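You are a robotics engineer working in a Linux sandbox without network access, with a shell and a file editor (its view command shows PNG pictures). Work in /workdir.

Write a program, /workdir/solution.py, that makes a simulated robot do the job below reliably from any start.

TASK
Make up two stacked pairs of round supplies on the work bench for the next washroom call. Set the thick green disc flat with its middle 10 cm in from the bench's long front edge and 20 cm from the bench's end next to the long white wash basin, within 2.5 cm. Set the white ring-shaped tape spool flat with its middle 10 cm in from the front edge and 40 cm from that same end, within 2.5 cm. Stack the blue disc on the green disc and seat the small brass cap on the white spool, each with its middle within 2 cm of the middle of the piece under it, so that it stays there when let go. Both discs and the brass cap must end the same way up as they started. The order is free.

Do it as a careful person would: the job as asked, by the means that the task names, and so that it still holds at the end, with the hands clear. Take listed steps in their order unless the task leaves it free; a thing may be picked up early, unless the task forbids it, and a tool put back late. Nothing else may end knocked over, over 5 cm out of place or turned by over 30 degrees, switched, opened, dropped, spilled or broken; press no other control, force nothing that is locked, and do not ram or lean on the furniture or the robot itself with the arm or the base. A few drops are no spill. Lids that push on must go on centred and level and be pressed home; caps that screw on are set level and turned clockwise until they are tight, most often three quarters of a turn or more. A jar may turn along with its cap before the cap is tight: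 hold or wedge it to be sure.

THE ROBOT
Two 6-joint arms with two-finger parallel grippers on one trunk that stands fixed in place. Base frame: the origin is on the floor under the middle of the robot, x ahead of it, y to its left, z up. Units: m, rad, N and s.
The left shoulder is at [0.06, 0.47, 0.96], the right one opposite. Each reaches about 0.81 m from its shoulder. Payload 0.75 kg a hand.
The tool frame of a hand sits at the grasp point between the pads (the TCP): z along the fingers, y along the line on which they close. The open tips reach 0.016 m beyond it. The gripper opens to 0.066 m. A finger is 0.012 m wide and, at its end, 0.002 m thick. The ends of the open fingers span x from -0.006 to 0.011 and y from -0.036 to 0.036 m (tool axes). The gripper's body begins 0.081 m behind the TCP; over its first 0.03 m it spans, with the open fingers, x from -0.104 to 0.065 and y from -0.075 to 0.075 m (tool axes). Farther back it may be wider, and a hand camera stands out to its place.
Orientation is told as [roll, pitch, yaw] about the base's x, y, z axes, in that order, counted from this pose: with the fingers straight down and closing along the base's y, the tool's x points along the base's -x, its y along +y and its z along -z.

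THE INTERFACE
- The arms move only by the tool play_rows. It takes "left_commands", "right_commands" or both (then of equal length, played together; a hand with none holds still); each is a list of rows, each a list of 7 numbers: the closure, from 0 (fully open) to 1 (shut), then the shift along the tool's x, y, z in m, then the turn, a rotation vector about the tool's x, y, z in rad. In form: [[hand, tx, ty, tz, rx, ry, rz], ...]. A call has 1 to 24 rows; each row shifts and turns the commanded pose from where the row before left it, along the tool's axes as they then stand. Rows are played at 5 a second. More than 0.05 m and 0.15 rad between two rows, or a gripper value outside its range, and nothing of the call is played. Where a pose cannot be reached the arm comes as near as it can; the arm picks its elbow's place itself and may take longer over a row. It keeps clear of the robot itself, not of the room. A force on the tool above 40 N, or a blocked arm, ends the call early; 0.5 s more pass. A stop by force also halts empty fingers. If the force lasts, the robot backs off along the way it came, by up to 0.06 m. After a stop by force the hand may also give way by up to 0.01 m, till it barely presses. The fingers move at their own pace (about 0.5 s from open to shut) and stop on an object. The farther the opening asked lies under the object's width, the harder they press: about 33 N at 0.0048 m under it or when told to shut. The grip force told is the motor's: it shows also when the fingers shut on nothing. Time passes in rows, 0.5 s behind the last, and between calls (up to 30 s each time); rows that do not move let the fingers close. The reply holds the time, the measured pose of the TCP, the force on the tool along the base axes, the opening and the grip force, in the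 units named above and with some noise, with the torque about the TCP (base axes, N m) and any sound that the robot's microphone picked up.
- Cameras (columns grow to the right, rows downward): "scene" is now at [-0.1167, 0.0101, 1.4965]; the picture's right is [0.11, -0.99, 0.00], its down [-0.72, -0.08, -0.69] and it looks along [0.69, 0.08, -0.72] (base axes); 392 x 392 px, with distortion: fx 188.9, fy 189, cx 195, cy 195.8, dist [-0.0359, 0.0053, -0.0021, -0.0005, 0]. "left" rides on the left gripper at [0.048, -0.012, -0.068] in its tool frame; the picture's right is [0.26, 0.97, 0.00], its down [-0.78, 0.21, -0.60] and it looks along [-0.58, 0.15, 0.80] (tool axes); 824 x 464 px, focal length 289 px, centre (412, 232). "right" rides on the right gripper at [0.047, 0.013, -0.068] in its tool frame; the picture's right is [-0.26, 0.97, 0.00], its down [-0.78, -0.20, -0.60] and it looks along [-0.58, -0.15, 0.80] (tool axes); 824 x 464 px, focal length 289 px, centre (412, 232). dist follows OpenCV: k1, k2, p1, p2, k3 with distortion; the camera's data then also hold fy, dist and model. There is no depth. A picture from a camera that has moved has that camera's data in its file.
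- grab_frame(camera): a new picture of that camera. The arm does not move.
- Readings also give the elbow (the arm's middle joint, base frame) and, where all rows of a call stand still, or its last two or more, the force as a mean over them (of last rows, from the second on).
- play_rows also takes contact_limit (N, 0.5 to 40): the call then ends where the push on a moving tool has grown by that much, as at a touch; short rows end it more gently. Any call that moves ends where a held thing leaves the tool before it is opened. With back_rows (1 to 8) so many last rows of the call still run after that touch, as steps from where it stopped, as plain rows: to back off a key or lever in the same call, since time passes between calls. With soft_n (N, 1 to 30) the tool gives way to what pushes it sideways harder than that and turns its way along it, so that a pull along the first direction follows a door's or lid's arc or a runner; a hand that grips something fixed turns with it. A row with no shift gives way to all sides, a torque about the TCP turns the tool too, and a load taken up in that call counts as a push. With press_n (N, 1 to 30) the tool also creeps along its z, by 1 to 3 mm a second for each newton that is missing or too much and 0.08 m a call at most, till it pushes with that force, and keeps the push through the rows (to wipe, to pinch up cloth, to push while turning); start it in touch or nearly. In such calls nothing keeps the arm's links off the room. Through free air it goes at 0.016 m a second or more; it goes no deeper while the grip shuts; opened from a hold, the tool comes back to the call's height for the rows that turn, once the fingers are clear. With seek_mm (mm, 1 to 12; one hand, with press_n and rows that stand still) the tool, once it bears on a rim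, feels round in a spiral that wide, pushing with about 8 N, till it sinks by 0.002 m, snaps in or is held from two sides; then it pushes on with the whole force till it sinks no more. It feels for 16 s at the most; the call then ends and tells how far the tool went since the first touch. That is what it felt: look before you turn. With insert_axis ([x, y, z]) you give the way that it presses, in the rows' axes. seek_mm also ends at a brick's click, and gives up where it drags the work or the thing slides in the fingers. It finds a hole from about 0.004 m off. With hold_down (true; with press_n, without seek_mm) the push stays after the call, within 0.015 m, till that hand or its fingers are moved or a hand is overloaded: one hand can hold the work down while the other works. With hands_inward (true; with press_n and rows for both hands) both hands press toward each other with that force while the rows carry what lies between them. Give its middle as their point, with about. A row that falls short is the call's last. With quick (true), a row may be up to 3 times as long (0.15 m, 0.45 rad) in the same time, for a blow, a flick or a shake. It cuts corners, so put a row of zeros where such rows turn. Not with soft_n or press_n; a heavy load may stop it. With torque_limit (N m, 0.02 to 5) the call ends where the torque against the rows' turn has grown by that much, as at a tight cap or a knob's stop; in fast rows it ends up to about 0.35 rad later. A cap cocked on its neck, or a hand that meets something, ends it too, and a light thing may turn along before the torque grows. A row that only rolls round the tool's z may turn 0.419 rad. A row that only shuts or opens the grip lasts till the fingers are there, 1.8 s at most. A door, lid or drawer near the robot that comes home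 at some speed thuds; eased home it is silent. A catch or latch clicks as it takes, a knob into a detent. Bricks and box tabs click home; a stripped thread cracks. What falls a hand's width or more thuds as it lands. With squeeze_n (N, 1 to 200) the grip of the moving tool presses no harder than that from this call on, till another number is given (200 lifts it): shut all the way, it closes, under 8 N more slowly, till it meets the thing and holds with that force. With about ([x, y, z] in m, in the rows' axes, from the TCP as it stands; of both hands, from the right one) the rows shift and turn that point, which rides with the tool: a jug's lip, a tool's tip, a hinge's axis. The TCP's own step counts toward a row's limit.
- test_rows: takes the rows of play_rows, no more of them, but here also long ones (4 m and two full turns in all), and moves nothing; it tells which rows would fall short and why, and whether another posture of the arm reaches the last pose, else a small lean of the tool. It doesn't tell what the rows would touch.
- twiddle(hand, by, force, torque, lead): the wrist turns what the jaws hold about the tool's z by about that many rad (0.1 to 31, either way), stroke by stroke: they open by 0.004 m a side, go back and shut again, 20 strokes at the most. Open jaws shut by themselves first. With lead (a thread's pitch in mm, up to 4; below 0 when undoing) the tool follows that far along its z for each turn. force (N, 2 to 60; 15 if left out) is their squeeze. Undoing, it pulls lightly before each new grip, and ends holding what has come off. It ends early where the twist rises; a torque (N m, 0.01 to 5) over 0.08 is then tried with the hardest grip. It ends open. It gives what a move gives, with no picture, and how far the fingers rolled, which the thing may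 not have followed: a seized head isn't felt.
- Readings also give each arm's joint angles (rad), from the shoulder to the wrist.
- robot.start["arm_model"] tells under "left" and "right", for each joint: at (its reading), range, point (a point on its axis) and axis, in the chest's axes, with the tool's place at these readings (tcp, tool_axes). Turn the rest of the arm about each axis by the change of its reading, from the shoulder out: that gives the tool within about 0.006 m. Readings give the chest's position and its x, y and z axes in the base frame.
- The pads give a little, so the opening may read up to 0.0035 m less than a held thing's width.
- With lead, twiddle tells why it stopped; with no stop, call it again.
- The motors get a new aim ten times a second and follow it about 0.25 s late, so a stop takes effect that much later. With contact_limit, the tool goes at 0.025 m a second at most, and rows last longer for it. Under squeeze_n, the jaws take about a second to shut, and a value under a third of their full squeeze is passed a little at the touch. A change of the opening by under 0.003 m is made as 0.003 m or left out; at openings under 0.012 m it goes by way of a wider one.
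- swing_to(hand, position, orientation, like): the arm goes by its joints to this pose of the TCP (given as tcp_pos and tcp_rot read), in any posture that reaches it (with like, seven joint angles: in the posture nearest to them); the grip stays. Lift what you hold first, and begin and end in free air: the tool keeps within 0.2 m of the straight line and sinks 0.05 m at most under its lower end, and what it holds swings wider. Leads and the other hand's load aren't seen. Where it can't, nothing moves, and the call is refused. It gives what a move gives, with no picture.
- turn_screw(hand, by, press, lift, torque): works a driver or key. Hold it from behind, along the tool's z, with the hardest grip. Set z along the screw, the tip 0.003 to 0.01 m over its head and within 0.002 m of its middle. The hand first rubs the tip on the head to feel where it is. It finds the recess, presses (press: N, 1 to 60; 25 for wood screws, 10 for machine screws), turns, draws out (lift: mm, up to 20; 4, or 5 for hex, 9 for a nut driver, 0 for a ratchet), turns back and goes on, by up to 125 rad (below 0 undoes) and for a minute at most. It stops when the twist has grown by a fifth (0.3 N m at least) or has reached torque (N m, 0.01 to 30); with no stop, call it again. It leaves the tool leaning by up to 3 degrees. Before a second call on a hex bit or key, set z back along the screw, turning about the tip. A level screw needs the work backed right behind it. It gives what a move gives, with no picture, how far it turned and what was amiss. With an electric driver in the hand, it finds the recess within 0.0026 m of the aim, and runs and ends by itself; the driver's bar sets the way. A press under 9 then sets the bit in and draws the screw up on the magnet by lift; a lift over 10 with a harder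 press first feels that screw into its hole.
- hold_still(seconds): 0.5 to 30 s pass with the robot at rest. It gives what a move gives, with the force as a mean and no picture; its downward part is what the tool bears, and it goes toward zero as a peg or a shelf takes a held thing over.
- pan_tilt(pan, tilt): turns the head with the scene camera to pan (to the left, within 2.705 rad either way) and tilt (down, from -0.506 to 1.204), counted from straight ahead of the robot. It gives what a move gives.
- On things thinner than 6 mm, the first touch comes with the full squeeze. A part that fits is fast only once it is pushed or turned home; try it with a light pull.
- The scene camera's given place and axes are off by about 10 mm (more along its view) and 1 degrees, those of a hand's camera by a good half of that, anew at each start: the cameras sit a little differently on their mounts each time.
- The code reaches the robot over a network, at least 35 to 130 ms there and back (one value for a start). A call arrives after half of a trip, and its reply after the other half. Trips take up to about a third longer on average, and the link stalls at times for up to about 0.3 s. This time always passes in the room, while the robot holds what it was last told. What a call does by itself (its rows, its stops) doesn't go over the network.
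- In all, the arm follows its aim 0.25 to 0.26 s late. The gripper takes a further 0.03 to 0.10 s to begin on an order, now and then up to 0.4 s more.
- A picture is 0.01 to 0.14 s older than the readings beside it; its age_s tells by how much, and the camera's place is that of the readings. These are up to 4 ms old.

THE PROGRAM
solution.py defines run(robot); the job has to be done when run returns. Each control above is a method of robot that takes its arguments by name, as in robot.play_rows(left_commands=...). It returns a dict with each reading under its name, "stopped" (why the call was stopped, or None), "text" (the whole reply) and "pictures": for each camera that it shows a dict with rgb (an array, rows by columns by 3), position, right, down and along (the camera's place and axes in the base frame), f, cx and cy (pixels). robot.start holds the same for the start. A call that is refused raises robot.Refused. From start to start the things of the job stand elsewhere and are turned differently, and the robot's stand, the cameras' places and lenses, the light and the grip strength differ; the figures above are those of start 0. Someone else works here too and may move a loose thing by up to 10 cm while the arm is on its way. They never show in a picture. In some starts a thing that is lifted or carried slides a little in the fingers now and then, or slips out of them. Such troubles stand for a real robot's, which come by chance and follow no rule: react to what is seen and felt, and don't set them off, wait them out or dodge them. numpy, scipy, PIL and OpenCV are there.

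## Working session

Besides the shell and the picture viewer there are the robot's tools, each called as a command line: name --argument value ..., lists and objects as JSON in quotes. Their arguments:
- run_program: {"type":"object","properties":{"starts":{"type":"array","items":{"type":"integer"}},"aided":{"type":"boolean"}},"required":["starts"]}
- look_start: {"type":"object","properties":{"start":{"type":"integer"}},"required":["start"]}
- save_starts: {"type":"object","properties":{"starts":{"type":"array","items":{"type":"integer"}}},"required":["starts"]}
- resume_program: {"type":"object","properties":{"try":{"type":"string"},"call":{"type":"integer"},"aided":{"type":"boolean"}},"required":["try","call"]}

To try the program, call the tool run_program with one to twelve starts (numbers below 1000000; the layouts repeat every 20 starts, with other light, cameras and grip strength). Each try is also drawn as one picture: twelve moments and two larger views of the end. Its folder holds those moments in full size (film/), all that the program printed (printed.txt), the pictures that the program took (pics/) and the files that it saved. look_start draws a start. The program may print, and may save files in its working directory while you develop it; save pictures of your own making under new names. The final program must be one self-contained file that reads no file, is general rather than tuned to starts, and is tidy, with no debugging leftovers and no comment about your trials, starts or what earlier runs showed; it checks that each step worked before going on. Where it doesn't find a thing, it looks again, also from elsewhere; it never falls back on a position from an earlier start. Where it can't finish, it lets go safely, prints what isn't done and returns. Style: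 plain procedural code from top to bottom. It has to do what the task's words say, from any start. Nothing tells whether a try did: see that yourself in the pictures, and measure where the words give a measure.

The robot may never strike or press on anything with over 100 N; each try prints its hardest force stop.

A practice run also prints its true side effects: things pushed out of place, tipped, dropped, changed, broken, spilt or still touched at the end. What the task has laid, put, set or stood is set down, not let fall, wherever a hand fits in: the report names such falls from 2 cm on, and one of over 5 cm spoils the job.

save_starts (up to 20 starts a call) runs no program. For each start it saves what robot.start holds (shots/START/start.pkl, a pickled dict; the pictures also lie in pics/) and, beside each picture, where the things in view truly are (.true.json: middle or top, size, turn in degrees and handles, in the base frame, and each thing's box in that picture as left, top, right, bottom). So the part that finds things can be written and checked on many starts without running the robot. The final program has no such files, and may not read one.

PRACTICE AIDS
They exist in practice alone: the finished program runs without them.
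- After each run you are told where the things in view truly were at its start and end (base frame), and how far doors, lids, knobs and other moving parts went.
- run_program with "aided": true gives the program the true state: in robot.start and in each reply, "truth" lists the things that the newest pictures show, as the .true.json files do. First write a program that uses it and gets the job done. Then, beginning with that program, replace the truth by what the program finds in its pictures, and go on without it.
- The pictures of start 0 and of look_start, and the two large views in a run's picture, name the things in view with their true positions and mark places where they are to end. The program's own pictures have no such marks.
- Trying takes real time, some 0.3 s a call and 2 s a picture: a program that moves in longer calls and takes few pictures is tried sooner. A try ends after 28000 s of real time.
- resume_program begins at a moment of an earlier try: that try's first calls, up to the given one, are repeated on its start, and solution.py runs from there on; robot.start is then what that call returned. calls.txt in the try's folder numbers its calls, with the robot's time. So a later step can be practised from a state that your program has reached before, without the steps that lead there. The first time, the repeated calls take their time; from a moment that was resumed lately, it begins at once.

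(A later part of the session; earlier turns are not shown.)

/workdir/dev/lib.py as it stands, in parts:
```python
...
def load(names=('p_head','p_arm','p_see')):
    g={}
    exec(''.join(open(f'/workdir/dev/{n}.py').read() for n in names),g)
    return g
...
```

```bash
cd /workdir; for s in 12 14; do echo == $s; grep -n "PLAN\|PRINT\|STOP\|TIPPED\|RIGHT" runs/019_start$s/trace.txt | grep -v "has tipped" | sed 's/array//g' | cut -c1-170 | head -64; done
```

```text
== 12
20:PLAN ('spool', 'left', ([563.1, 351.8, 862.2]), ([605.8,  90.6, 864.1]), None, 'tilt 30 yaw -13 -35 cost 1.1')
43:PLAN ('cap', 'left', ([576.7, 196.6, 859.1]), ([607. ,  89.8, 875.3]), 'spool', 'tilt 35 yaw -28 -35 cost 1.6')
57:PRINT DROP cap [ -7.  -23.2   0. ]
59:PRINT Note: the brass cap slipped out of the left hand.
78:TIPPED? cap (([551.1,  36.8, 871.3]), 'lean 98 az -42') 34.1s truth [([0.549, 0.041, 0.871], 96, 52.0)]
80:RIGHTING ('left', 'up', 'tilt 35 yaw -42', 'down', 'tilt 35 yaw -11', ([557.7, 370.9, 864.1]), 'cost 24.1', 'lean after 98')
104:TIPPED? cap (([561.7, 373.2, 871.8]), 'lean 97 az -11') 25.0s truth [([0.558, 0.378, 0.871], 97, 83.0)]
106:RIGHTING ('left', 'up', 'tilt 5 yaw -11', 'down', 'tilt 15 yaw -13', ([577.6, 350.8, 864.1]), 'cost 23.4', 'lean after 87')
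129:TIPPED? cap (([579. , 346.7, 872.1]), 'lean 98 az -13') 25.9s truth [([0.576, 0.352, 0.871], 97, 81.0)]
131:RIGHTING ('left', 'up', 'tilt 5 yaw -13', 'down', 'tilt 15 yaw -11', ([557.7, 370.9, 864.1]), 'cost 21.1', 'lean after 88')
155:TIPPED? cap (([561.8, 367.1, 871.7]), 'lean 97 az -10') 25.4s truth [([0.558, 0.372, 0.871], 97, 84.0)]
157:RIGHTING ('left', 'up', 'tilt 5 yaw -10', 'down', 'tilt 15 yaw -16', ([557.5, 330.9, 864.1]), 'cost 22.0', 'lean after 87')
163:  366.0 move l [561.4 371.5 904. ]  err [-0.7  0.2 -0.2] elb 1.27 j4 -0.1 j5 1.26 F [2.5, -0.2, 0.7] op 0.0 STOP stopped in row 5 (left hand): the held thing left the
164:PRINT Note: the brass cap slipped out of the left hand.
180:TIPPED? cap (([555.4, 372.2, 870.3]), 'lean 177 az -13') 25.4s truth [([0.552, 0.377, 0.869], 180, 21.0)]
182:RIGHTING ('left', 'up', 'tilt -5 yaw -13', 'down', 'tilt 35 yaw -18', ([557.3, 310.9, 864.1]), 'cost 24.6', 'lean after 137')
207:TIPPED? cap (([574.9, 312.1, 869.9]), 'lean 176 az -6') 23.2s truth [([0.572, 0.317, 0.869], 180, 23.0)]
209:RIGHTING ('left', 'up', 'tilt 5 yaw -6', 'down', 'tilt 35 yaw -16', ([557.5, 330.9, 864.1]), 'cost 24.2', 'lean after 146')
232:TIPPED? cap (([568.8, 330.1, 869.8]), 'lean 177 az -22') 19.5s truth [([0.566, 0.335, 0.869], 180, 16.0)]
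234:RIGHTING ('left', 'up', 'tilt 5 yaw -22', 'down', 'tilt 35 yaw -22', ([557.1, 270.9, 864.1]), 'cost 26.4', 'lean after 147')
257:TIPPED? cap (([567.8, 270.1, 869.9]), 'lean 176 az -20') 22.7s truth [([0.565, 0.275, 0.87], 180, 18.0)]
259:RIGHTING ('left', 'up', 'tilt 5 yaw -20', 'down', 'tilt 35 yaw -18', ([557.3, 310.9, 864.1]), 'cost 24.9', 'lean after 146')
288:TIPPED? cap (([559.9, 307. , 868.9]), 'lean 178 az -15') 28.1s truth [([0.556, 0.312, 0.869], 180, 6.0)]
290:RIGHTING ('left', 'up', 'tilt 5 yaw -15', 'down', 'tilt 35 yaw -11', ([557.7, 370.9, 864.1]), 'cost 23.8', 'lean after 148')
316:TIPPED? cap (([569.4, 372.2, 869.8]), 'lean 177 az -8') 23.0s truth [([0.565, 0.377, 0.869], 180, 19.0)]
318:RIGHTING ('left', 'up', 'tilt 5 yaw -8', 'down', 'tilt 35 yaw -18', ([557.3, 310.9, 864.1]), 'cost 25.1', 'lean after 147')
335:PRINT Note: the brass cap is not upright.
351:TIPPED? cap (([564.2, 307.3, 869.9]), 'lean 178 az -8') 16.5s truth [([0.561, 0.312, 0.869], 180, -51.0)]
353:RIGHTING ('left', 'up', 'tilt 5 yaw -8', 'down', 'tilt 35 yaw -11', ([577.7, 370.8, 864.1]), 'cost 25.8', 'lean after 148')
376:TIPPED? cap (([587.6, 374.3, 870.2]), 'lean 177 az -9') 14.1s truth [([0.584, 0.379, 0.869], 180, -33.0)]
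378:RIGHTING ('left', 'up', 'tilt 5 yaw -9', 'down', 'tilt 35 yaw -13', ([557.6, 350.9, 864.1]), 'cost 23.8', 'lean after 147')
402:TIPPED? cap (([565.8, 350.1, 869.5]), 'lean 176 az -14') 12.6s truth [([0.562, 0.355, 0.869], 180, -41.0)]
404:RIGHTING ('left', 'up', 'tilt 5 yaw -14', 'down', 'tilt 35 yaw -20', ([557.2, 290.9, 864.1]), 'cost 25.7', 'lean after 146')
427:TIPPED? cap (([570.2, 287.9, 869.7]), 'lean 176 az -24') 16.8s truth [([0.567, 0.293, 0.869], 180, -51.0)]
429:RIGHTING ('left', 'up', 'tilt 5 yaw -24', 'down', 'tilt 35 yaw -16', ([557.5, 330.9, 864.1]), 'cost 24.3', 'lean after 146')
454:TIPPED? cap (([557.8, 333.7, 869.3]), 'lean 178 az -9') 18.7s truth [([0.554, 0.338, 0.869], 180, -48.0)]
456:RIGHTING ('left', 'up', 'tilt 5 yaw -9', 'down', 'tilt 35 yaw -17', ([577.3, 310.8, 864.1]), 'cost 26.8', 'lean after 148')
480:TIPPED? cap (([586.6, 312.9, 869.1]), 'lean 177 az 7') 16.4s truth [([0.583, 0.318, 0.869], 180, -59.0)]
482:RIGHTING ('left', 'up', 'tilt 5 yaw 7', 'down', 'tilt 35 yaw -11', ([557.7, 370.9, 864.1]), 'cost 24.2', 'lean after 147')
488:  1115.3 move l [586.6 318.9 905.7]  err [-1.   0.2 -0.4] elb 1.01 j4 -0.1 j5 1.37 F [-2.5, 1.4, -0.4] op 0.0 STOP stopped in row 5 (left hand): the held thing left t
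489:PRINT Note: the brass cap slipped out of the left hand.
506:TIPPED? cap (([583.2, 306.6, 870. ]), 'lean 176 az -4') 14.5s truth [([0.58, 0.312, 0.869], 180, -72.0)]
508:RIGHTING ('left', 'up', 'tilt 5 yaw -4', 'down', 'tilt 35 yaw -11', ([557.7, 370.9, 864.1]), 'cost 23.9', 'lean after 146')
534:TIPPED? cap (([572.6, 374.3, 869.4]), 'lean 176 az -3') 13.7s truth [([0.569, 0.379, 0.869], 180, -66.0)]
536:RIGHTING ('left', 'up', 'tilt 5 yaw -3', 'down', 'tilt 35 yaw -13', ([557.6, 350.9, 864.1]), 'cost 23.7', 'lean after 146')
560:TIPPED? cap (([569.2, 349.4, 869.7]), 'lean 174 az -12') 15.0s truth [([0.565, 0.354, 0.869], 180, -76.0)]
562:RIGHTING ('left', 'up', 'tilt 5 yaw -12', 'down', 'tilt 35 yaw -20', ([557.2, 290.9, 864.1]), 'cost 25.5', 'lean after 144')
586:TIPPED? cap (([566.9, 286.9, 870.1]), 'lean 176 az -1') 14.7s truth [([0.564, 0.292, 0.869], 180, -97.0)]
588:RIGHTING ('left', 'up', 'tilt 5 yaw -1', 'down', 'tilt 35 yaw -11', ([557.7, 370.9, 864.1]), 'cost 24.0', 'lean after 146')
596:  1343.6 move l [551.  372.3 904.4]  err [ 19.1 -79.7  -3.9] elb 1.08 j4 -0.1 j5 1.33 F [1.3, -0.1, 1.5] op 0.0 STOP stopped in row 1 (left hand): the held thing left
597:PRINT Note: the brass cap slipped out of the left hand.
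614:TIPPED? cap (([567.7, 287.8, 870.1]), 'lean 176 az -4') 12.8s truth [([0.566, 0.293, 0.869], 180, -77.0)]
616:RIGHTING ('left', 'up', 'tilt 5 yaw -4', 'down', 'tilt 35 yaw -16', ([557.5, 330.9, 864.1]), 'cost 24.4', 'lean after 146')
640:TIPPED? cap (([575.9, 331.9, 868.9]), 'lean 176 az -8') 11.2s truth [([0.572, 0.337, 0.87], 180, -75.0)]
642:RIGHTING ('left', 'up', 'tilt 5 yaw -8', 'down', 'tilt 35 yaw -17', ([597.3, 310.7, 864.1]), 'cost 28.6', 'lean after 146')
665:TIPPED? cap (([611.3, 307. , 869.2]), 'lean 177 az -12') 14.9s truth [([0.609, 0.312, 0.869], 180, -91.0)]
667:RIGHTING ('left', 'up', 'tilt 15 yaw -12', 'down', 'tilt 35 yaw -13', ([557.6, 350.9, 864.1]), 'cost 24.9', 'lean after 157')
690:TIPPED? cap (([569.2, 350.3, 869.8]), 'lean 177 az -19') 14.2s truth [([0.565, 0.355, 0.869], 180, -102.0)]
692:RIGHTING ('left', 'up', 'tilt 5 yaw -19', 'down', 'tilt 35 yaw -20', ([557.2, 290.9, 864.1]), 'cost 25.7', 'lean after 147')
715:TIPPED? cap (([566.1, 287.9, 868.9]), 'lean 178 az -19') 12.7s truth [([0.562, 0.293, 0.869], 180, -113.0)]
717:RIGHTING ('left', 'up', 'tilt 5 yaw -19', 'down', 'tilt 35 yaw -16', ([557.5, 330.9, 864.1]), 'cost 24.5', 'lean after 148')
741:TIPPED? cap (([568.7, 334.5, 869.7]), 'lean 176 az -10') 9.2s truth [([0.565, 0.339, 0.869], 180, -95.0)]
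743:RIGHTING ('left', 'up', 'tilt 5 yaw -10', 'down', 'tilt 35 yaw -11', ([577.7, 370.8, 864.1]), 'cost 25.3', 'lean after 146')
761:PRINT Note: the brass cap is not upright.
== 14
20:PLAN ('spool', 'left', ([543. , 263.1, 863.4]), ([602.7,  87.1, 862.2]), None, 'tilt 30 yaw -23 -35 cost 0.9')
43:PLAN ('cap', 'left', ([537.7, 191.3, 864.6]), ([605.4,  82. , 881.3]), 'spool', 'tilt 30 yaw -30 -35 cost 1.3')
56:PRINT DROP cap [-24.7 -11.9   0. ]
58:PRINT Note: the brass cap slipped out of the left hand.
75:TIPPED? cap (([536.1,  60.3, 873.9]), 'lean 179 az -53') 19.8s truth [([0.533, 0.061, 0.869], 180, 144.0)]
77:RIGHTING ('left', 'up', 'tilt 25 yaw -53', 'down', 'tilt 35 yaw -14', ([550.8, 346.7, 862.2]), 'cost 27.8', 'lean after 169')
101:TIPPED? cap (([553.2, 344.4, 872.5]), 'lean 178 az -15') 26.5s truth [([0.55, 0.341, 0.869], 180, -167.0)]
103:RIGHTING ('left', 'up', 'tilt -5 yaw -15', 'down', 'tilt 35 yaw -18', ([551.1, 306.7, 862.2]), 'cost 23.9', 'lean after 138')
125:TIPPED? cap (([560.4, 298.7, 873.4]), 'lean 176 az -9') 19.4s truth [([0.557, 0.296, 0.869], 180, -157.0)]
127:RIGHTING ('left', 'up', 'tilt 5 yaw -9', 'down', 'tilt 35 yaw -14', ([550.8, 346.7, 862.2]), 'cost 23.6', 'lean after 146')
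150:TIPPED? cap (([565.1, 339.2, 873.1]), 'lean 176 az -8') 18.4s truth [([0.561, 0.336, 0.869], 180, -152.0)]
152:RIGHTING ('left', 'up', 'tilt -5 yaw -8', 'down', 'tilt 35 yaw -12', ([550.6, 366.7, 862.2]), 'cost 22.7', 'lean after 136')
175:TIPPED? cap (([562.9, 357.7, 873. ]), 'lean 176 az -3') 16.6s truth [([0.559, 0.355, 0.869], 180, -166.0)]
177:RIGHTING ('left', 'up', 'tilt -5 yaw -3', 'down', 'tilt 35 yaw -20', ([551.2, 286.7, 862.2]), 'cost 24.9', 'lean after 136')
200:TIPPED? cap (([559.6, 275.2, 872.6]), 'lean 177 az 6') 12.7s truth [([0.556, 0.273, 0.87], 180, 178.0)]
202:RIGHTING ('left', 'up', 'tilt 5 yaw 6', 'down', 'tilt 35 yaw -12', ([550.6, 366.7, 862.2]), 'cost 24.1', 'lean after 147')
219:PRINT Note: the brass cap is not upright.
235:TIPPED? cap (([563.7, 360.5, 873.1]), 'lean 176 az -7') 23.7s truth [([0.559, 0.358, 0.869], 180, 154.0)]
237:RIGHTING ('left', 'up', 'tilt -5 yaw -7', 'down', 'tilt 35 yaw -18', ([551.1, 306.7, 862.2]), 'cost 24.0', 'lean after 136')
264:TIPPED? cap (([567.1, 293.1, 873.6]), 'lean 176 az -13') 16.3s truth [([0.564, 0.291, 0.869], 180, 129.0)]
266:RIGHTING ('left', 'up', 'tilt 5 yaw -13', 'down', 'tilt 35 yaw -12', ([550.6, 366.7, 862.2]), 'cost 23.5', 'lean after 146')
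290:TIPPED? cap (([566.1, 361.1, 872.7]), 'lean 176 az -2') 17.8s truth [([0.561, 0.358, 0.869], 180, 128.0)]
292:RIGHTING ('left', 'up', 'tilt -5 yaw -2', 'down', 'tilt 35 yaw -18', ([551.1, 306.7, 862.2]), 'cost 24.2', 'lean after 136')
315:TIPPED? cap (([562.8, 300.7, 872.8]), 'lean 177 az -4') 15.0s truth [([0.559, 0.298, 0.869], 180, 124.0)]
317:RIGHTING ('left', 'up', 'tilt 5 yaw -4', 'down', 'tilt 35 yaw -14', ([550.8, 346.7, 862.2]), 'cost 23.8', 'lean after 147')
340:TIPPED? cap (([560.6, 338.4, 873.4]), 'lean 175 az -4') 16.5s truth [([0.556, 0.336, 0.869], 180, 109.0)]
342:RIGHTING ('left', 'up', 'tilt -5 yaw -4', 'down', 'tilt 35 yaw -12', ([550.6, 366.7, 862.2]), 'cost 22.4', 'lean after 135')
365:TIPPED? cap (([557.1, 356.9, 873.4]), 'lean 175 az -7') 25.7s truth [([0.553, 0.354, 0.869], 180, 82.0)]
367:RIGHTING ('left', 'up', 'tilt -5 yaw -7', 'down', 'tilt 35 yaw -16', ([550.9, 326.7, 862.2]), 'cost 23.2', 'lean after 135')
385:PRINT Note: the brass cap is not upright.
401:TIPPED? cap (([562. , 313.9, 873. ]), 'lean 176 az 3') 15.0s truth [([0.558, 0.311, 0.869], 180, 62.0)]
403:RIGHTING ('left', 'up', 'tilt -5 yaw 3', 'down', 'tilt 35 yaw -14', ([570.8, 346.9, 862.2]), 'cost 25.2', 'lean after 136')
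426:TIPPED? cap (([551.1, 346.3, 874.8]), 'lean 96 az -15') 13.6s truth [([0.548, 0.343, 0.871], 96, 71.0)]
428:RIGHTING ('left', 'up', 'tilt -15 yaw -15', 'down', 'tilt 55 yaw -73', ([570.9, 326.9, 862.2]), 'cost 8.9', 'lean after 26')
453:PLAN ('cap', 'left', ([571.3, 326.6, 867.4]), ([602.9,  83.9, 879.8]), 'spool', 'tilt 30 yaw -16 -35 cost 0.8')
465:PRINT DROP cap [-17.8 -16.5   0. ]
467:PRINT Note: the brass cap slipped out of the left hand.
485:TIPPED? cap (([560.5,  56.3, 875.3]), 'lean 96 az -156') 20.4s truth [([0.558, 0.057, 0.871], 96, -155.0)]
487:RIGHTING ('left', 'up', 'tilt 55 yaw 24', 'down', 'tilt -15 yaw -69', ([550.6, 366.7, 862.2]), 'cost 12.6', 'lean after 26')
493:PRINT Note: the brass cap is not where it was.
510:TIPPED? cap (([560.8,  56. , 875.3]), 'lean 98 az -154') 21.9s truth [([0.558, 0.057, 0.871], 96, -155.0)]
512:RIGHTING ('left', 'up', 'tilt 55 yaw 26', 'down', 'tilt -15 yaw -71', ([550.8, 346.7, 862.2]), 'cost 15.0', 'lean after 28')
518:PRINT Note: the brass cap is not where it was.
536:TIPPED? cap (([560.5,  56.1, 875.7]), 'lean 104 az -150') 31.4s truth [([0.558, 0.057, 0.871], 96, -155.0)]
538:RIGHTING ('left', 'up', 'tilt 55 yaw 30', 'down', 'tilt -15 yaw -69', ([550.6, 366.7, 862.2]), 'cost 24.1', 'lean after 34')
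545:  1248.4 move l [539.   53.4 896.7]  err [ 0.2 -0.  13.4] elb 0.34 j4 -0.9 j5 1.52 F [11.2, -18.1, -1.0] op 0.042 STOP stopped in row 5 (left hand): the force on the 
550:PRINT Note: the left hand stays 0.051 m off its way.
567:TIPPED? cap (([561. ,  55.8, 875. ]), 'lean 99 az -153') 29.4s truth [([0.558, 0.057, 0.871], 96, -155.0)]
569:RIGHTING ('left', 'up', 'tilt 55 yaw 27', 'down', 'tilt -15 yaw -69', ([550.6, 366.7, 862.2]), 'cost 16.0', 'lean after 29')
577:PRINT Note: the brass cap is not where it was.
594:TIPPED? cap (([560.7,  55.9, 875.4]), 'lean 98 az -154') 17.1s truth [([0.558, 0.057, 0.871], 96, -155.0)]
596:RIGHTING ('left', 'up', 'tilt 55 yaw 26', 'down', 'tilt -15 yaw -69', ([550.6, 366.7, 862.2]), 'cost 15.1', 'lean after 28')
602:PRINT Note: the brass cap is not where it was.
620:TIPPED? cap (([560.4,  56.2, 875.8]), 'lean 99 az -154') 15.1s truth [([0.558, 0.057, 0.871], 96, -155.0)]
622:RIGHTING ('left', 'up', 'tilt 55 yaw 26', 'down', 'tilt -15 yaw -69', ([550.6, 366.7, 862.2]), 'cost 15.2', 'lean after 29')
632:PRINT Note: the brass cap is not where it was.
650:TIPPED? cap (([560.7,  56.1, 875.6]), 'lean 105 az -150') 18.3s truth [([0.558, 0.057, 0.871], 96, -155.0)]
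652:RIGHTING ('left', 'up', 'tilt 55 yaw 30', 'down', 'tilt -15 yaw -69', ([550.6, 366.7, 862.2]), 'cost 28.2', 'lean after 35')
659:  1509.3 move l [556.7  61.5 872.4]  err [ 1.2 -2.3 16.1] elb 0.39 j4 -0.9 j5 1.44 F [4.7, -6.5, 0.6] op 0.0417 STOP stopped in row 6 (left hand): the force on the to
665:  1513.5 move l [556.7  61.5 872.4] trim err [-1.5  1.9  5.5] elb 0.42 j4 -0.9 j5 1.44 F [-11.2, 15.3, -2.8] op 0.0417 STOP stopped in row 3 (left hand): the force on
670:PRINT Note: the left hand stays 0.027 m off its way.
689:TIPPED? cap (([560.8,  55.8, 875.2]), 'lean 98 az -153') 20.0s truth [([0.558, 0.057, 0.871], 96, -155.0)]
691:RIGHTING ('left', 'up', 'tilt 55 yaw 27', 'down', 'tilt -15 yaw -69', ([550.6, 366.7, 862.2]), 'cost 15.4', 'lean after 28')
699:PRINT Note: the brass cap is not where it was.
```

```bash
cd /workdir; sed -n 476,494p runs/019_start14/trace.txt | cut -c1-220; sed -n 538,551p runs/019_start14/trace.txt | cut -c1-220;  sed -n 652,670p runs/019_start14/trace.txt | cut -c1-220; ls runs/019_start14/pics | head -5;  ls runs/019_start14/pics | wc -l; grep -c . runs/019_start14/calls.txt; grep -n grab runs/019_start14/calls.txt | awk '$2>1040 && $2<1270' | head -40
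```

```text
        LOOK 68 r tw [ 0.8 -1.1 -0.8] eye 0.98  TILT cap 96 [0.558, 0.057, 0.871] |blue [577 -28 862][ 2 -6  2] 0.99 d9 |spool [604  74 862][ 1 -7  2] 1.00 d11 |green [ 650 -183  863][ 0 -4  3] 0.98 d9
  1063.2 move r [ 360. -380. 1120.]  err [-1.8  0.2 -0.2] elb 1.77 j4 -0.0 j5 1.40 F [11.2, 4.6, 7.0] op 0.066  
  1067.8 move l [544.   71.1 954.4]  err [-1.9 -0.1 -4.6] elb 1.13 j4 -0.6 j5 0.88 F [-15.4, 18.2, -2.4] op 0.066  
        LOOK 69 l tw [ 0.7 -0.7  1.8] eye 0.99  TILT cap 96 [0.558, 0.057, 0.871] |blue [575 -18 863][0 4 3] 0.91 d4 |spool [603  83 863][0 2 3] 0.99 d4 |green [ 650 -175  862][0 4 2] 0.94 d7
      dq [ 160.7 -409.6  342.7] lag [ -0.7  29.7 -11. ] rise [ 1.3  6.5 -8. ] fall [36.2 24.   0.3]
  1071.8 move l [564.1  83.2 955.6]  err [-0.5  1.1 -1.7] elb 0.72 j4 0.0 j5 1.22 F [-26.0, 19.9, -6.2] op 0.066  
        LOOK 70 l tw [2.3 0.1 2.4] eye 0.99  TILT cap 96 [0.558, 0.057, 0.871] |blue [577 -23 865][ 2 -1  5] 0.83 d5 |spool [605  79 865][ 2 -2  5] 0.98 d4
  1075.3 move l [570.6 105.7 954.4]  err [ 0.1  1.5 -5.9] elb 1.07 j4 0.7 j5 0.96 F [7.5, -3.9, 3.8] op 0.066  
        LOOK 71 l tw [2.9 1.6 0.8] eye 0.99  TILT cap 96 [0.558, 0.057, 0.871] |blue [580 -26 867][ 5 -4  7] 0.97 d6 |spool [607  82 870][ 4  1 10] 1.00 d4 |green [ 657 -188  868][ 7 -9  8] 0.98 d12
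TIPPED? cap (array([560.5,  56.3, 875.3]), 'lean 96 az -156') 20.4s truth [([0.558, 0.057, 0.871], 96, -155.0)]
PRINT Note: the brass cap has tipped.
RIGHTING ('left', 'up', 'tilt 55 yaw 24', 'down', 'tilt -15 yaw -69', array([550.6, 366.7, 862.2]), 'cost 12.6', 'lean after 26')
      dq [ 256.  -361.6  408.7] lag [ 0.2 29.2 -7.2] rise [ 2.4  9.2 -7.6] fall [36.6 27.4  0.5]
  1102.1 move l [514.1  35.6 947.2]  err [-1.4  0.1  0.6] elb 0.71 j4 -1.0 j5 1.37 F [-16.1, 27.7, -1.9] op 0.066  
        opening 0.042 0.042 0.1 [ 0.2 -0.7 -0.1] 
      dq [ 87.5 -19.1 -53. ] lag [ 3.5 20.   3.1] rise [ 3.1  7.7 -7. ] fall [36.8 22.9  2. ]
  1106.9 move l [539.6  53.1 895.3]  err [ 0.1 -0.5  0.9] elb 0.69 j4 -0.9 j5 1.32 F [-19.5, 25.3, 1.8] op 0.042  
PRINT Note: the brass cap is not where it was.
        opening 0.064 0.0639 0.1 [ 0.2 -0.1 -0.1] 
RIGHTING ('left', 'up', 'tilt 55 yaw 30', 'down', 'tilt -15 yaw -69', array([550.6, 366.7, 862.2]), 'cost 24.1', 'lean after 34')
      dq [ 442.5 -753.5  615.2] lag [ 9.  14.  -1.6] rise [ 9.   2.2 -4.9] fall [40.8 24.7  7.6]
  1242.0 move l [514.2  34.6 947.6]  err [-1.8 -2.1  4.4] elb 0.35 j4 -0.9 j5 1.56 F [-11.4, 21.8, -0.9] op 0.0639  
        opening 0.042 0.042 0.1 [ 0.3 -0.4  0.7] 
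      dq [ 75.4 -19.2 -54.8] lag [ 15.3 -31.1  12.2] rise [12.8 -1.8 -4. ] fall [42.  12.7 10.4]
  1246.6 move l [539.   53.4 896.7]  err [ 2.1 -4.4 11.4] elb 0.34 j4 -0.9 j5 1.50 F [-18.0, 25.1, 3.8] op 0.042  
      dq [-19.6  35.7   9.3] lag [0. 0. 0.] rise [12.8 -1.8 -4. ] fall [42.  12.7 10.4]
  1248.4 move l [539.   53.4 896.7]  err [ 0.2 -0.  13.4] elb 0.34 j4 -0.9 j5 1.52 F [11.2, -18.1, -1.0] op 0.042 STOP stopped in row 5 (left hand): the force on the tool passed its limit a 
      dq [  8.8  31.5 -27.7] lag [ 8.1  9.7 -3.4] rise [10.  -1.8 -6.8] fall [41.1 12.7  2.1]
  1249.8 move l [539.   53.4 896.7]  err [ 1.5 -0.9  0. ] elb 0.38 j4 -0.9 j5 1.49 F [17.3, -26.7, -3.6] op 0.042  
      dq [-16.1 -54.7 -31.2] lag [-47.8 -30.6  10.9] rise [-2.  -5.8 -5. ] fall [37.1  0.7  7.4]
  1251.8 move l [552.5  57.4 874.7]  err [ 3.6 -5.7 50.1] elb 0.32 j4 -0.9 j5 1.46 F [-22.2, 30.3, 9.0] op 0.042  
PRINT Note: the left hand stays 0.051 m off its way.
        opening 0.064 0.0639 0.1 [ -0.5   0.9 -15.9] 
RIGHTING ('left', 'up', 'tilt 55 yaw 30', 'down', 'tilt -15 yaw -69', array([550.6, 366.7, 862.2]), 'cost 28.2', 'lean after 35')
      dq [ 414.9 -699.3  595.2] lag [-16.3  64.  -20.2] rise [  4.1   8.7 -14.1] fall [33.9 29.3  3.7]
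  1502.2 move l [513.8  35.5 947.5]  err [-1.1  0.3  4.8] elb 0.41 j4 -1.0 j5 1.55 F [-14.5, 25.8, -2.0] op 0.0638  
        opening 0.042 0.0417 0.1 [-0.1 -1.  -0.4] 
      dq [ 78.1   9.2 -72.9] lag [-11.6  56.1 -16. ] rise [ -5.3  12.7 -18. ] fall [30.8 41.3 -8.1]
  1506.8 move l [539.2  52.1 895.7]  err [ 0.7 -1.4  0.9] elb 0.40 j4 -0.9 j5 1.48 F [-10.2, 14.0, 0.8] op 0.0417  
      dq [ 16.3  -3.2 -46.8] lag [0. 0. 0.] rise [ -5.3  12.7 -18. ] fall [30.8 41.3 -8.1]
  1509.3 move l [556.7  61.5 872.4]  err [ 1.2 -2.3 16.1] elb 0.39 j4 -0.9 j5 1.44 F [4.7, -6.5, 0.6] op 0.0417 STOP stopped in row 6 (left hand): the force on the tool passed its limit a 
      dq [  5.9 -34.7  24.2] lag [-36.8  30.1  -6.5] rise [-17.3  10.5 -11.1] fall [26.8 34.6 -5.8]
  1510.7 move l [556.7  61.5 872.4]  err [ 1.1 -1.2 23.6] elb 0.37 j4 -0.9 j5 1.45 F [0.4, -2.6, 6.1] op 0.0417  
      dq [ -2.1  42.2 -15.7] lag [-51.   41.6 -10.1] rise [-29.3  10.5 -11.9] fall [22.8 34.6 -8.4]
  1512.3 move l [556.7  61.5 872.4]  err [-0.   0.5 11.6] elb 0.40 j4 -0.9 j5 1.44 F [-1.2, 0.0, 7.5] op 0.0417  
      dq [-0.5 18.9 -2.3] lag [0. 0. 0.] rise [-29.3  10.5 -11.9] fall [22.8 34.6 -8.4]
  1513.5 move l [556.7  61.5 872.4] trim err [-1.5  1.9  5.5] elb 0.42 j4 -0.9 j5 1.44 F [-11.2, 15.3, -2.8] op 0.0417 STOP stopped in row 3 (left hand): the force on the tool passed its limit a 
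      dq [  7.3  16.  -17.9] lag [ 7.3  7.7 -0.5] rise [-29.3   8.8 -10.4] fall [22.8 34.  -3.7]
  1514.5 move l [556.7  61.5 872.4] trim err [-0.7  1.3 -2.4] elb 0.44 j4 -0.9 j5 1.42 F [11.9, -18.4, -2.1] op 0.0417  
      dq [-17.6 -57.    6.1] lag [-10.2 -11.1   5.5] rise [-29.3   4.8 -10.4] fall [22.8 22.  -3.7]
  1515.5 move l [556.7  61.5 872.4] trim err [ 3.4 -4.9 26. ] elb 0.38 j4 -0.9 j5 1.43 F [-9.2, 11.4, 0.8] op 0.0417  
PRINT Note: the left hand stays 0.027 m off its way.
000_left.json
000_left.png
000_right.json
000_right.png
000_scene.json
308
633
449:449 1053.4 s grab_frame
452:452 1059.4 s grab_frame
455:455 1067.8 s grab_frame
457:457 1071.8 s grab_frame
459:459 1075.4 s grab_frame
462:462 1104.2 s grab_frame
464:464 1107.0 s grab_frame
470:470 1118.0 s grab_frame
473:473 1123.8 s grab_frame
476:476 1132.3 s grab_frame
478:478 1136.6 s grab_frame
480:480 1139.8 s grab_frame
483:483 1170.5 s grab_frame
485:485 1173.3 s grab_frame
491:491 1184.3 s grab_frame
494:494 1190.4 s grab_frame
497:497 1199.0 s grab_frame
499:499 1203.0 s grab_frame
502:502 1207.2 s grab_frame
505:505 1243.8 s grab_frame
509:509 1249.9 s grab_frame
516:516 1262.5 s grab_frame
519:519 1268.3 s grab_frame
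```

```bash
cd /workdir; ls runs/019_start14/pics | tail -30 | tr '\n' ' '; python3 - <<'E'
import glob,json
for f in sorted(glob.glob('/workdir/runs/019_start14/pics/*.json'))[100:135]:
    j=json.load(open(f));print(f[-14:],j['position'])
E
```

```text
632_left.json 632_left.png 638_left.json 638_left.png 641_right.json 641_right.png 645_left.json 645_left.png 647_left.json 647_left.png 650_left.json 650_left.png 653_left.json 653_left.png 655_left.json 655_left.png 667_left.json 667_left.png 670_right.json 670_right.png 675_left.json 675_left.png 678_left.json 678_left.png 680_left.json 680_left.png 683_left.json 683_left.png 686_left.json 686_left.png /505_left.json [0.4609, 0.0668, 0.9724]
/507_left.json [0.5014, 0.1192, 0.9989]
/509_left.json [0.5365, 0.1819, 0.9678]
/513_left.json [0.4419, -0.0096, 0.9497]
/515_left.json [0.4677, 0.0092, 0.8998]
/521_left.json [0.3285, 0.2488, 1.1462]
524_right.json [0.3537, -0.2267, 1.1058]
/527_left.json [0.4459, 0.0572, 0.9701]
/529_left.json [0.4849, 0.1071, 0.9944]
/531_left.json [0.5218, 0.1683, 0.9613]
/535_left.json [0.4439, -0.0148, 0.9509]
/537_left.json [0.469, 0.0055, 0.9015]
/543_left.json [0.3273, 0.2497, 1.1457]
546_right.json [0.3516, -0.2263, 1.1042]
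/549_left.json [0.4445, 0.06, 0.9719]
/551_left.json [0.4852, 0.1084, 0.9948]
/554_left.json [0.5242, 0.1674, 0.966]
/558_left.json [0.4462, -0.0191, 0.9559]
/562_left.json [0.4732, 0.0022, 0.9002]
/569_left.json [0.3274, 0.2478, 1.1389]
572_right.json [0.353, -0.2251, 1.1039]
/575_left.json [0.4394, 0.0593, 0.9706]
/577_left.json [0.4803, 0.1097, 0.9989]
/579_left.json [0.5167, 0.168, 0.9682]
/583_left.json [0.4459, -0.0163, 0.95]
/586_left.json [0.4704, 0.0042, 0.8976]
/592_left.json [0.3275, 0.2498, 1.1438]
595_right.json [0.3492, -0.2261, 1.1051]
/598_left.json [0.4441, 0.0595, 0.9702]
/600_left.json [0.4851, 0.1085, 0.9954]
/602_left.json [0.5216, 0.1683, 0.9616]
/605_left.json [0.445, -0.0166, 0.9528]
/607_left.json [0.4687, 0.0051, 0.9017]
/614_left.json [0.327, 0.25, 1.1453]
617_right.json [0.3514, -0.2256, 1.1055]
```

```bash
cd /workdir; python3 - <<'E'
import cv2,numpy as np
ims=[cv2.imread(f'runs/019_start14/pics/{n}_left.png') for n in (513,515,558,562)]
cv2.imwrite('/tmp/a.png',np.vstack([np.hstack(ims[:2]),np.hstack(ims[2:])]))
E
```

```text
(no output)
```

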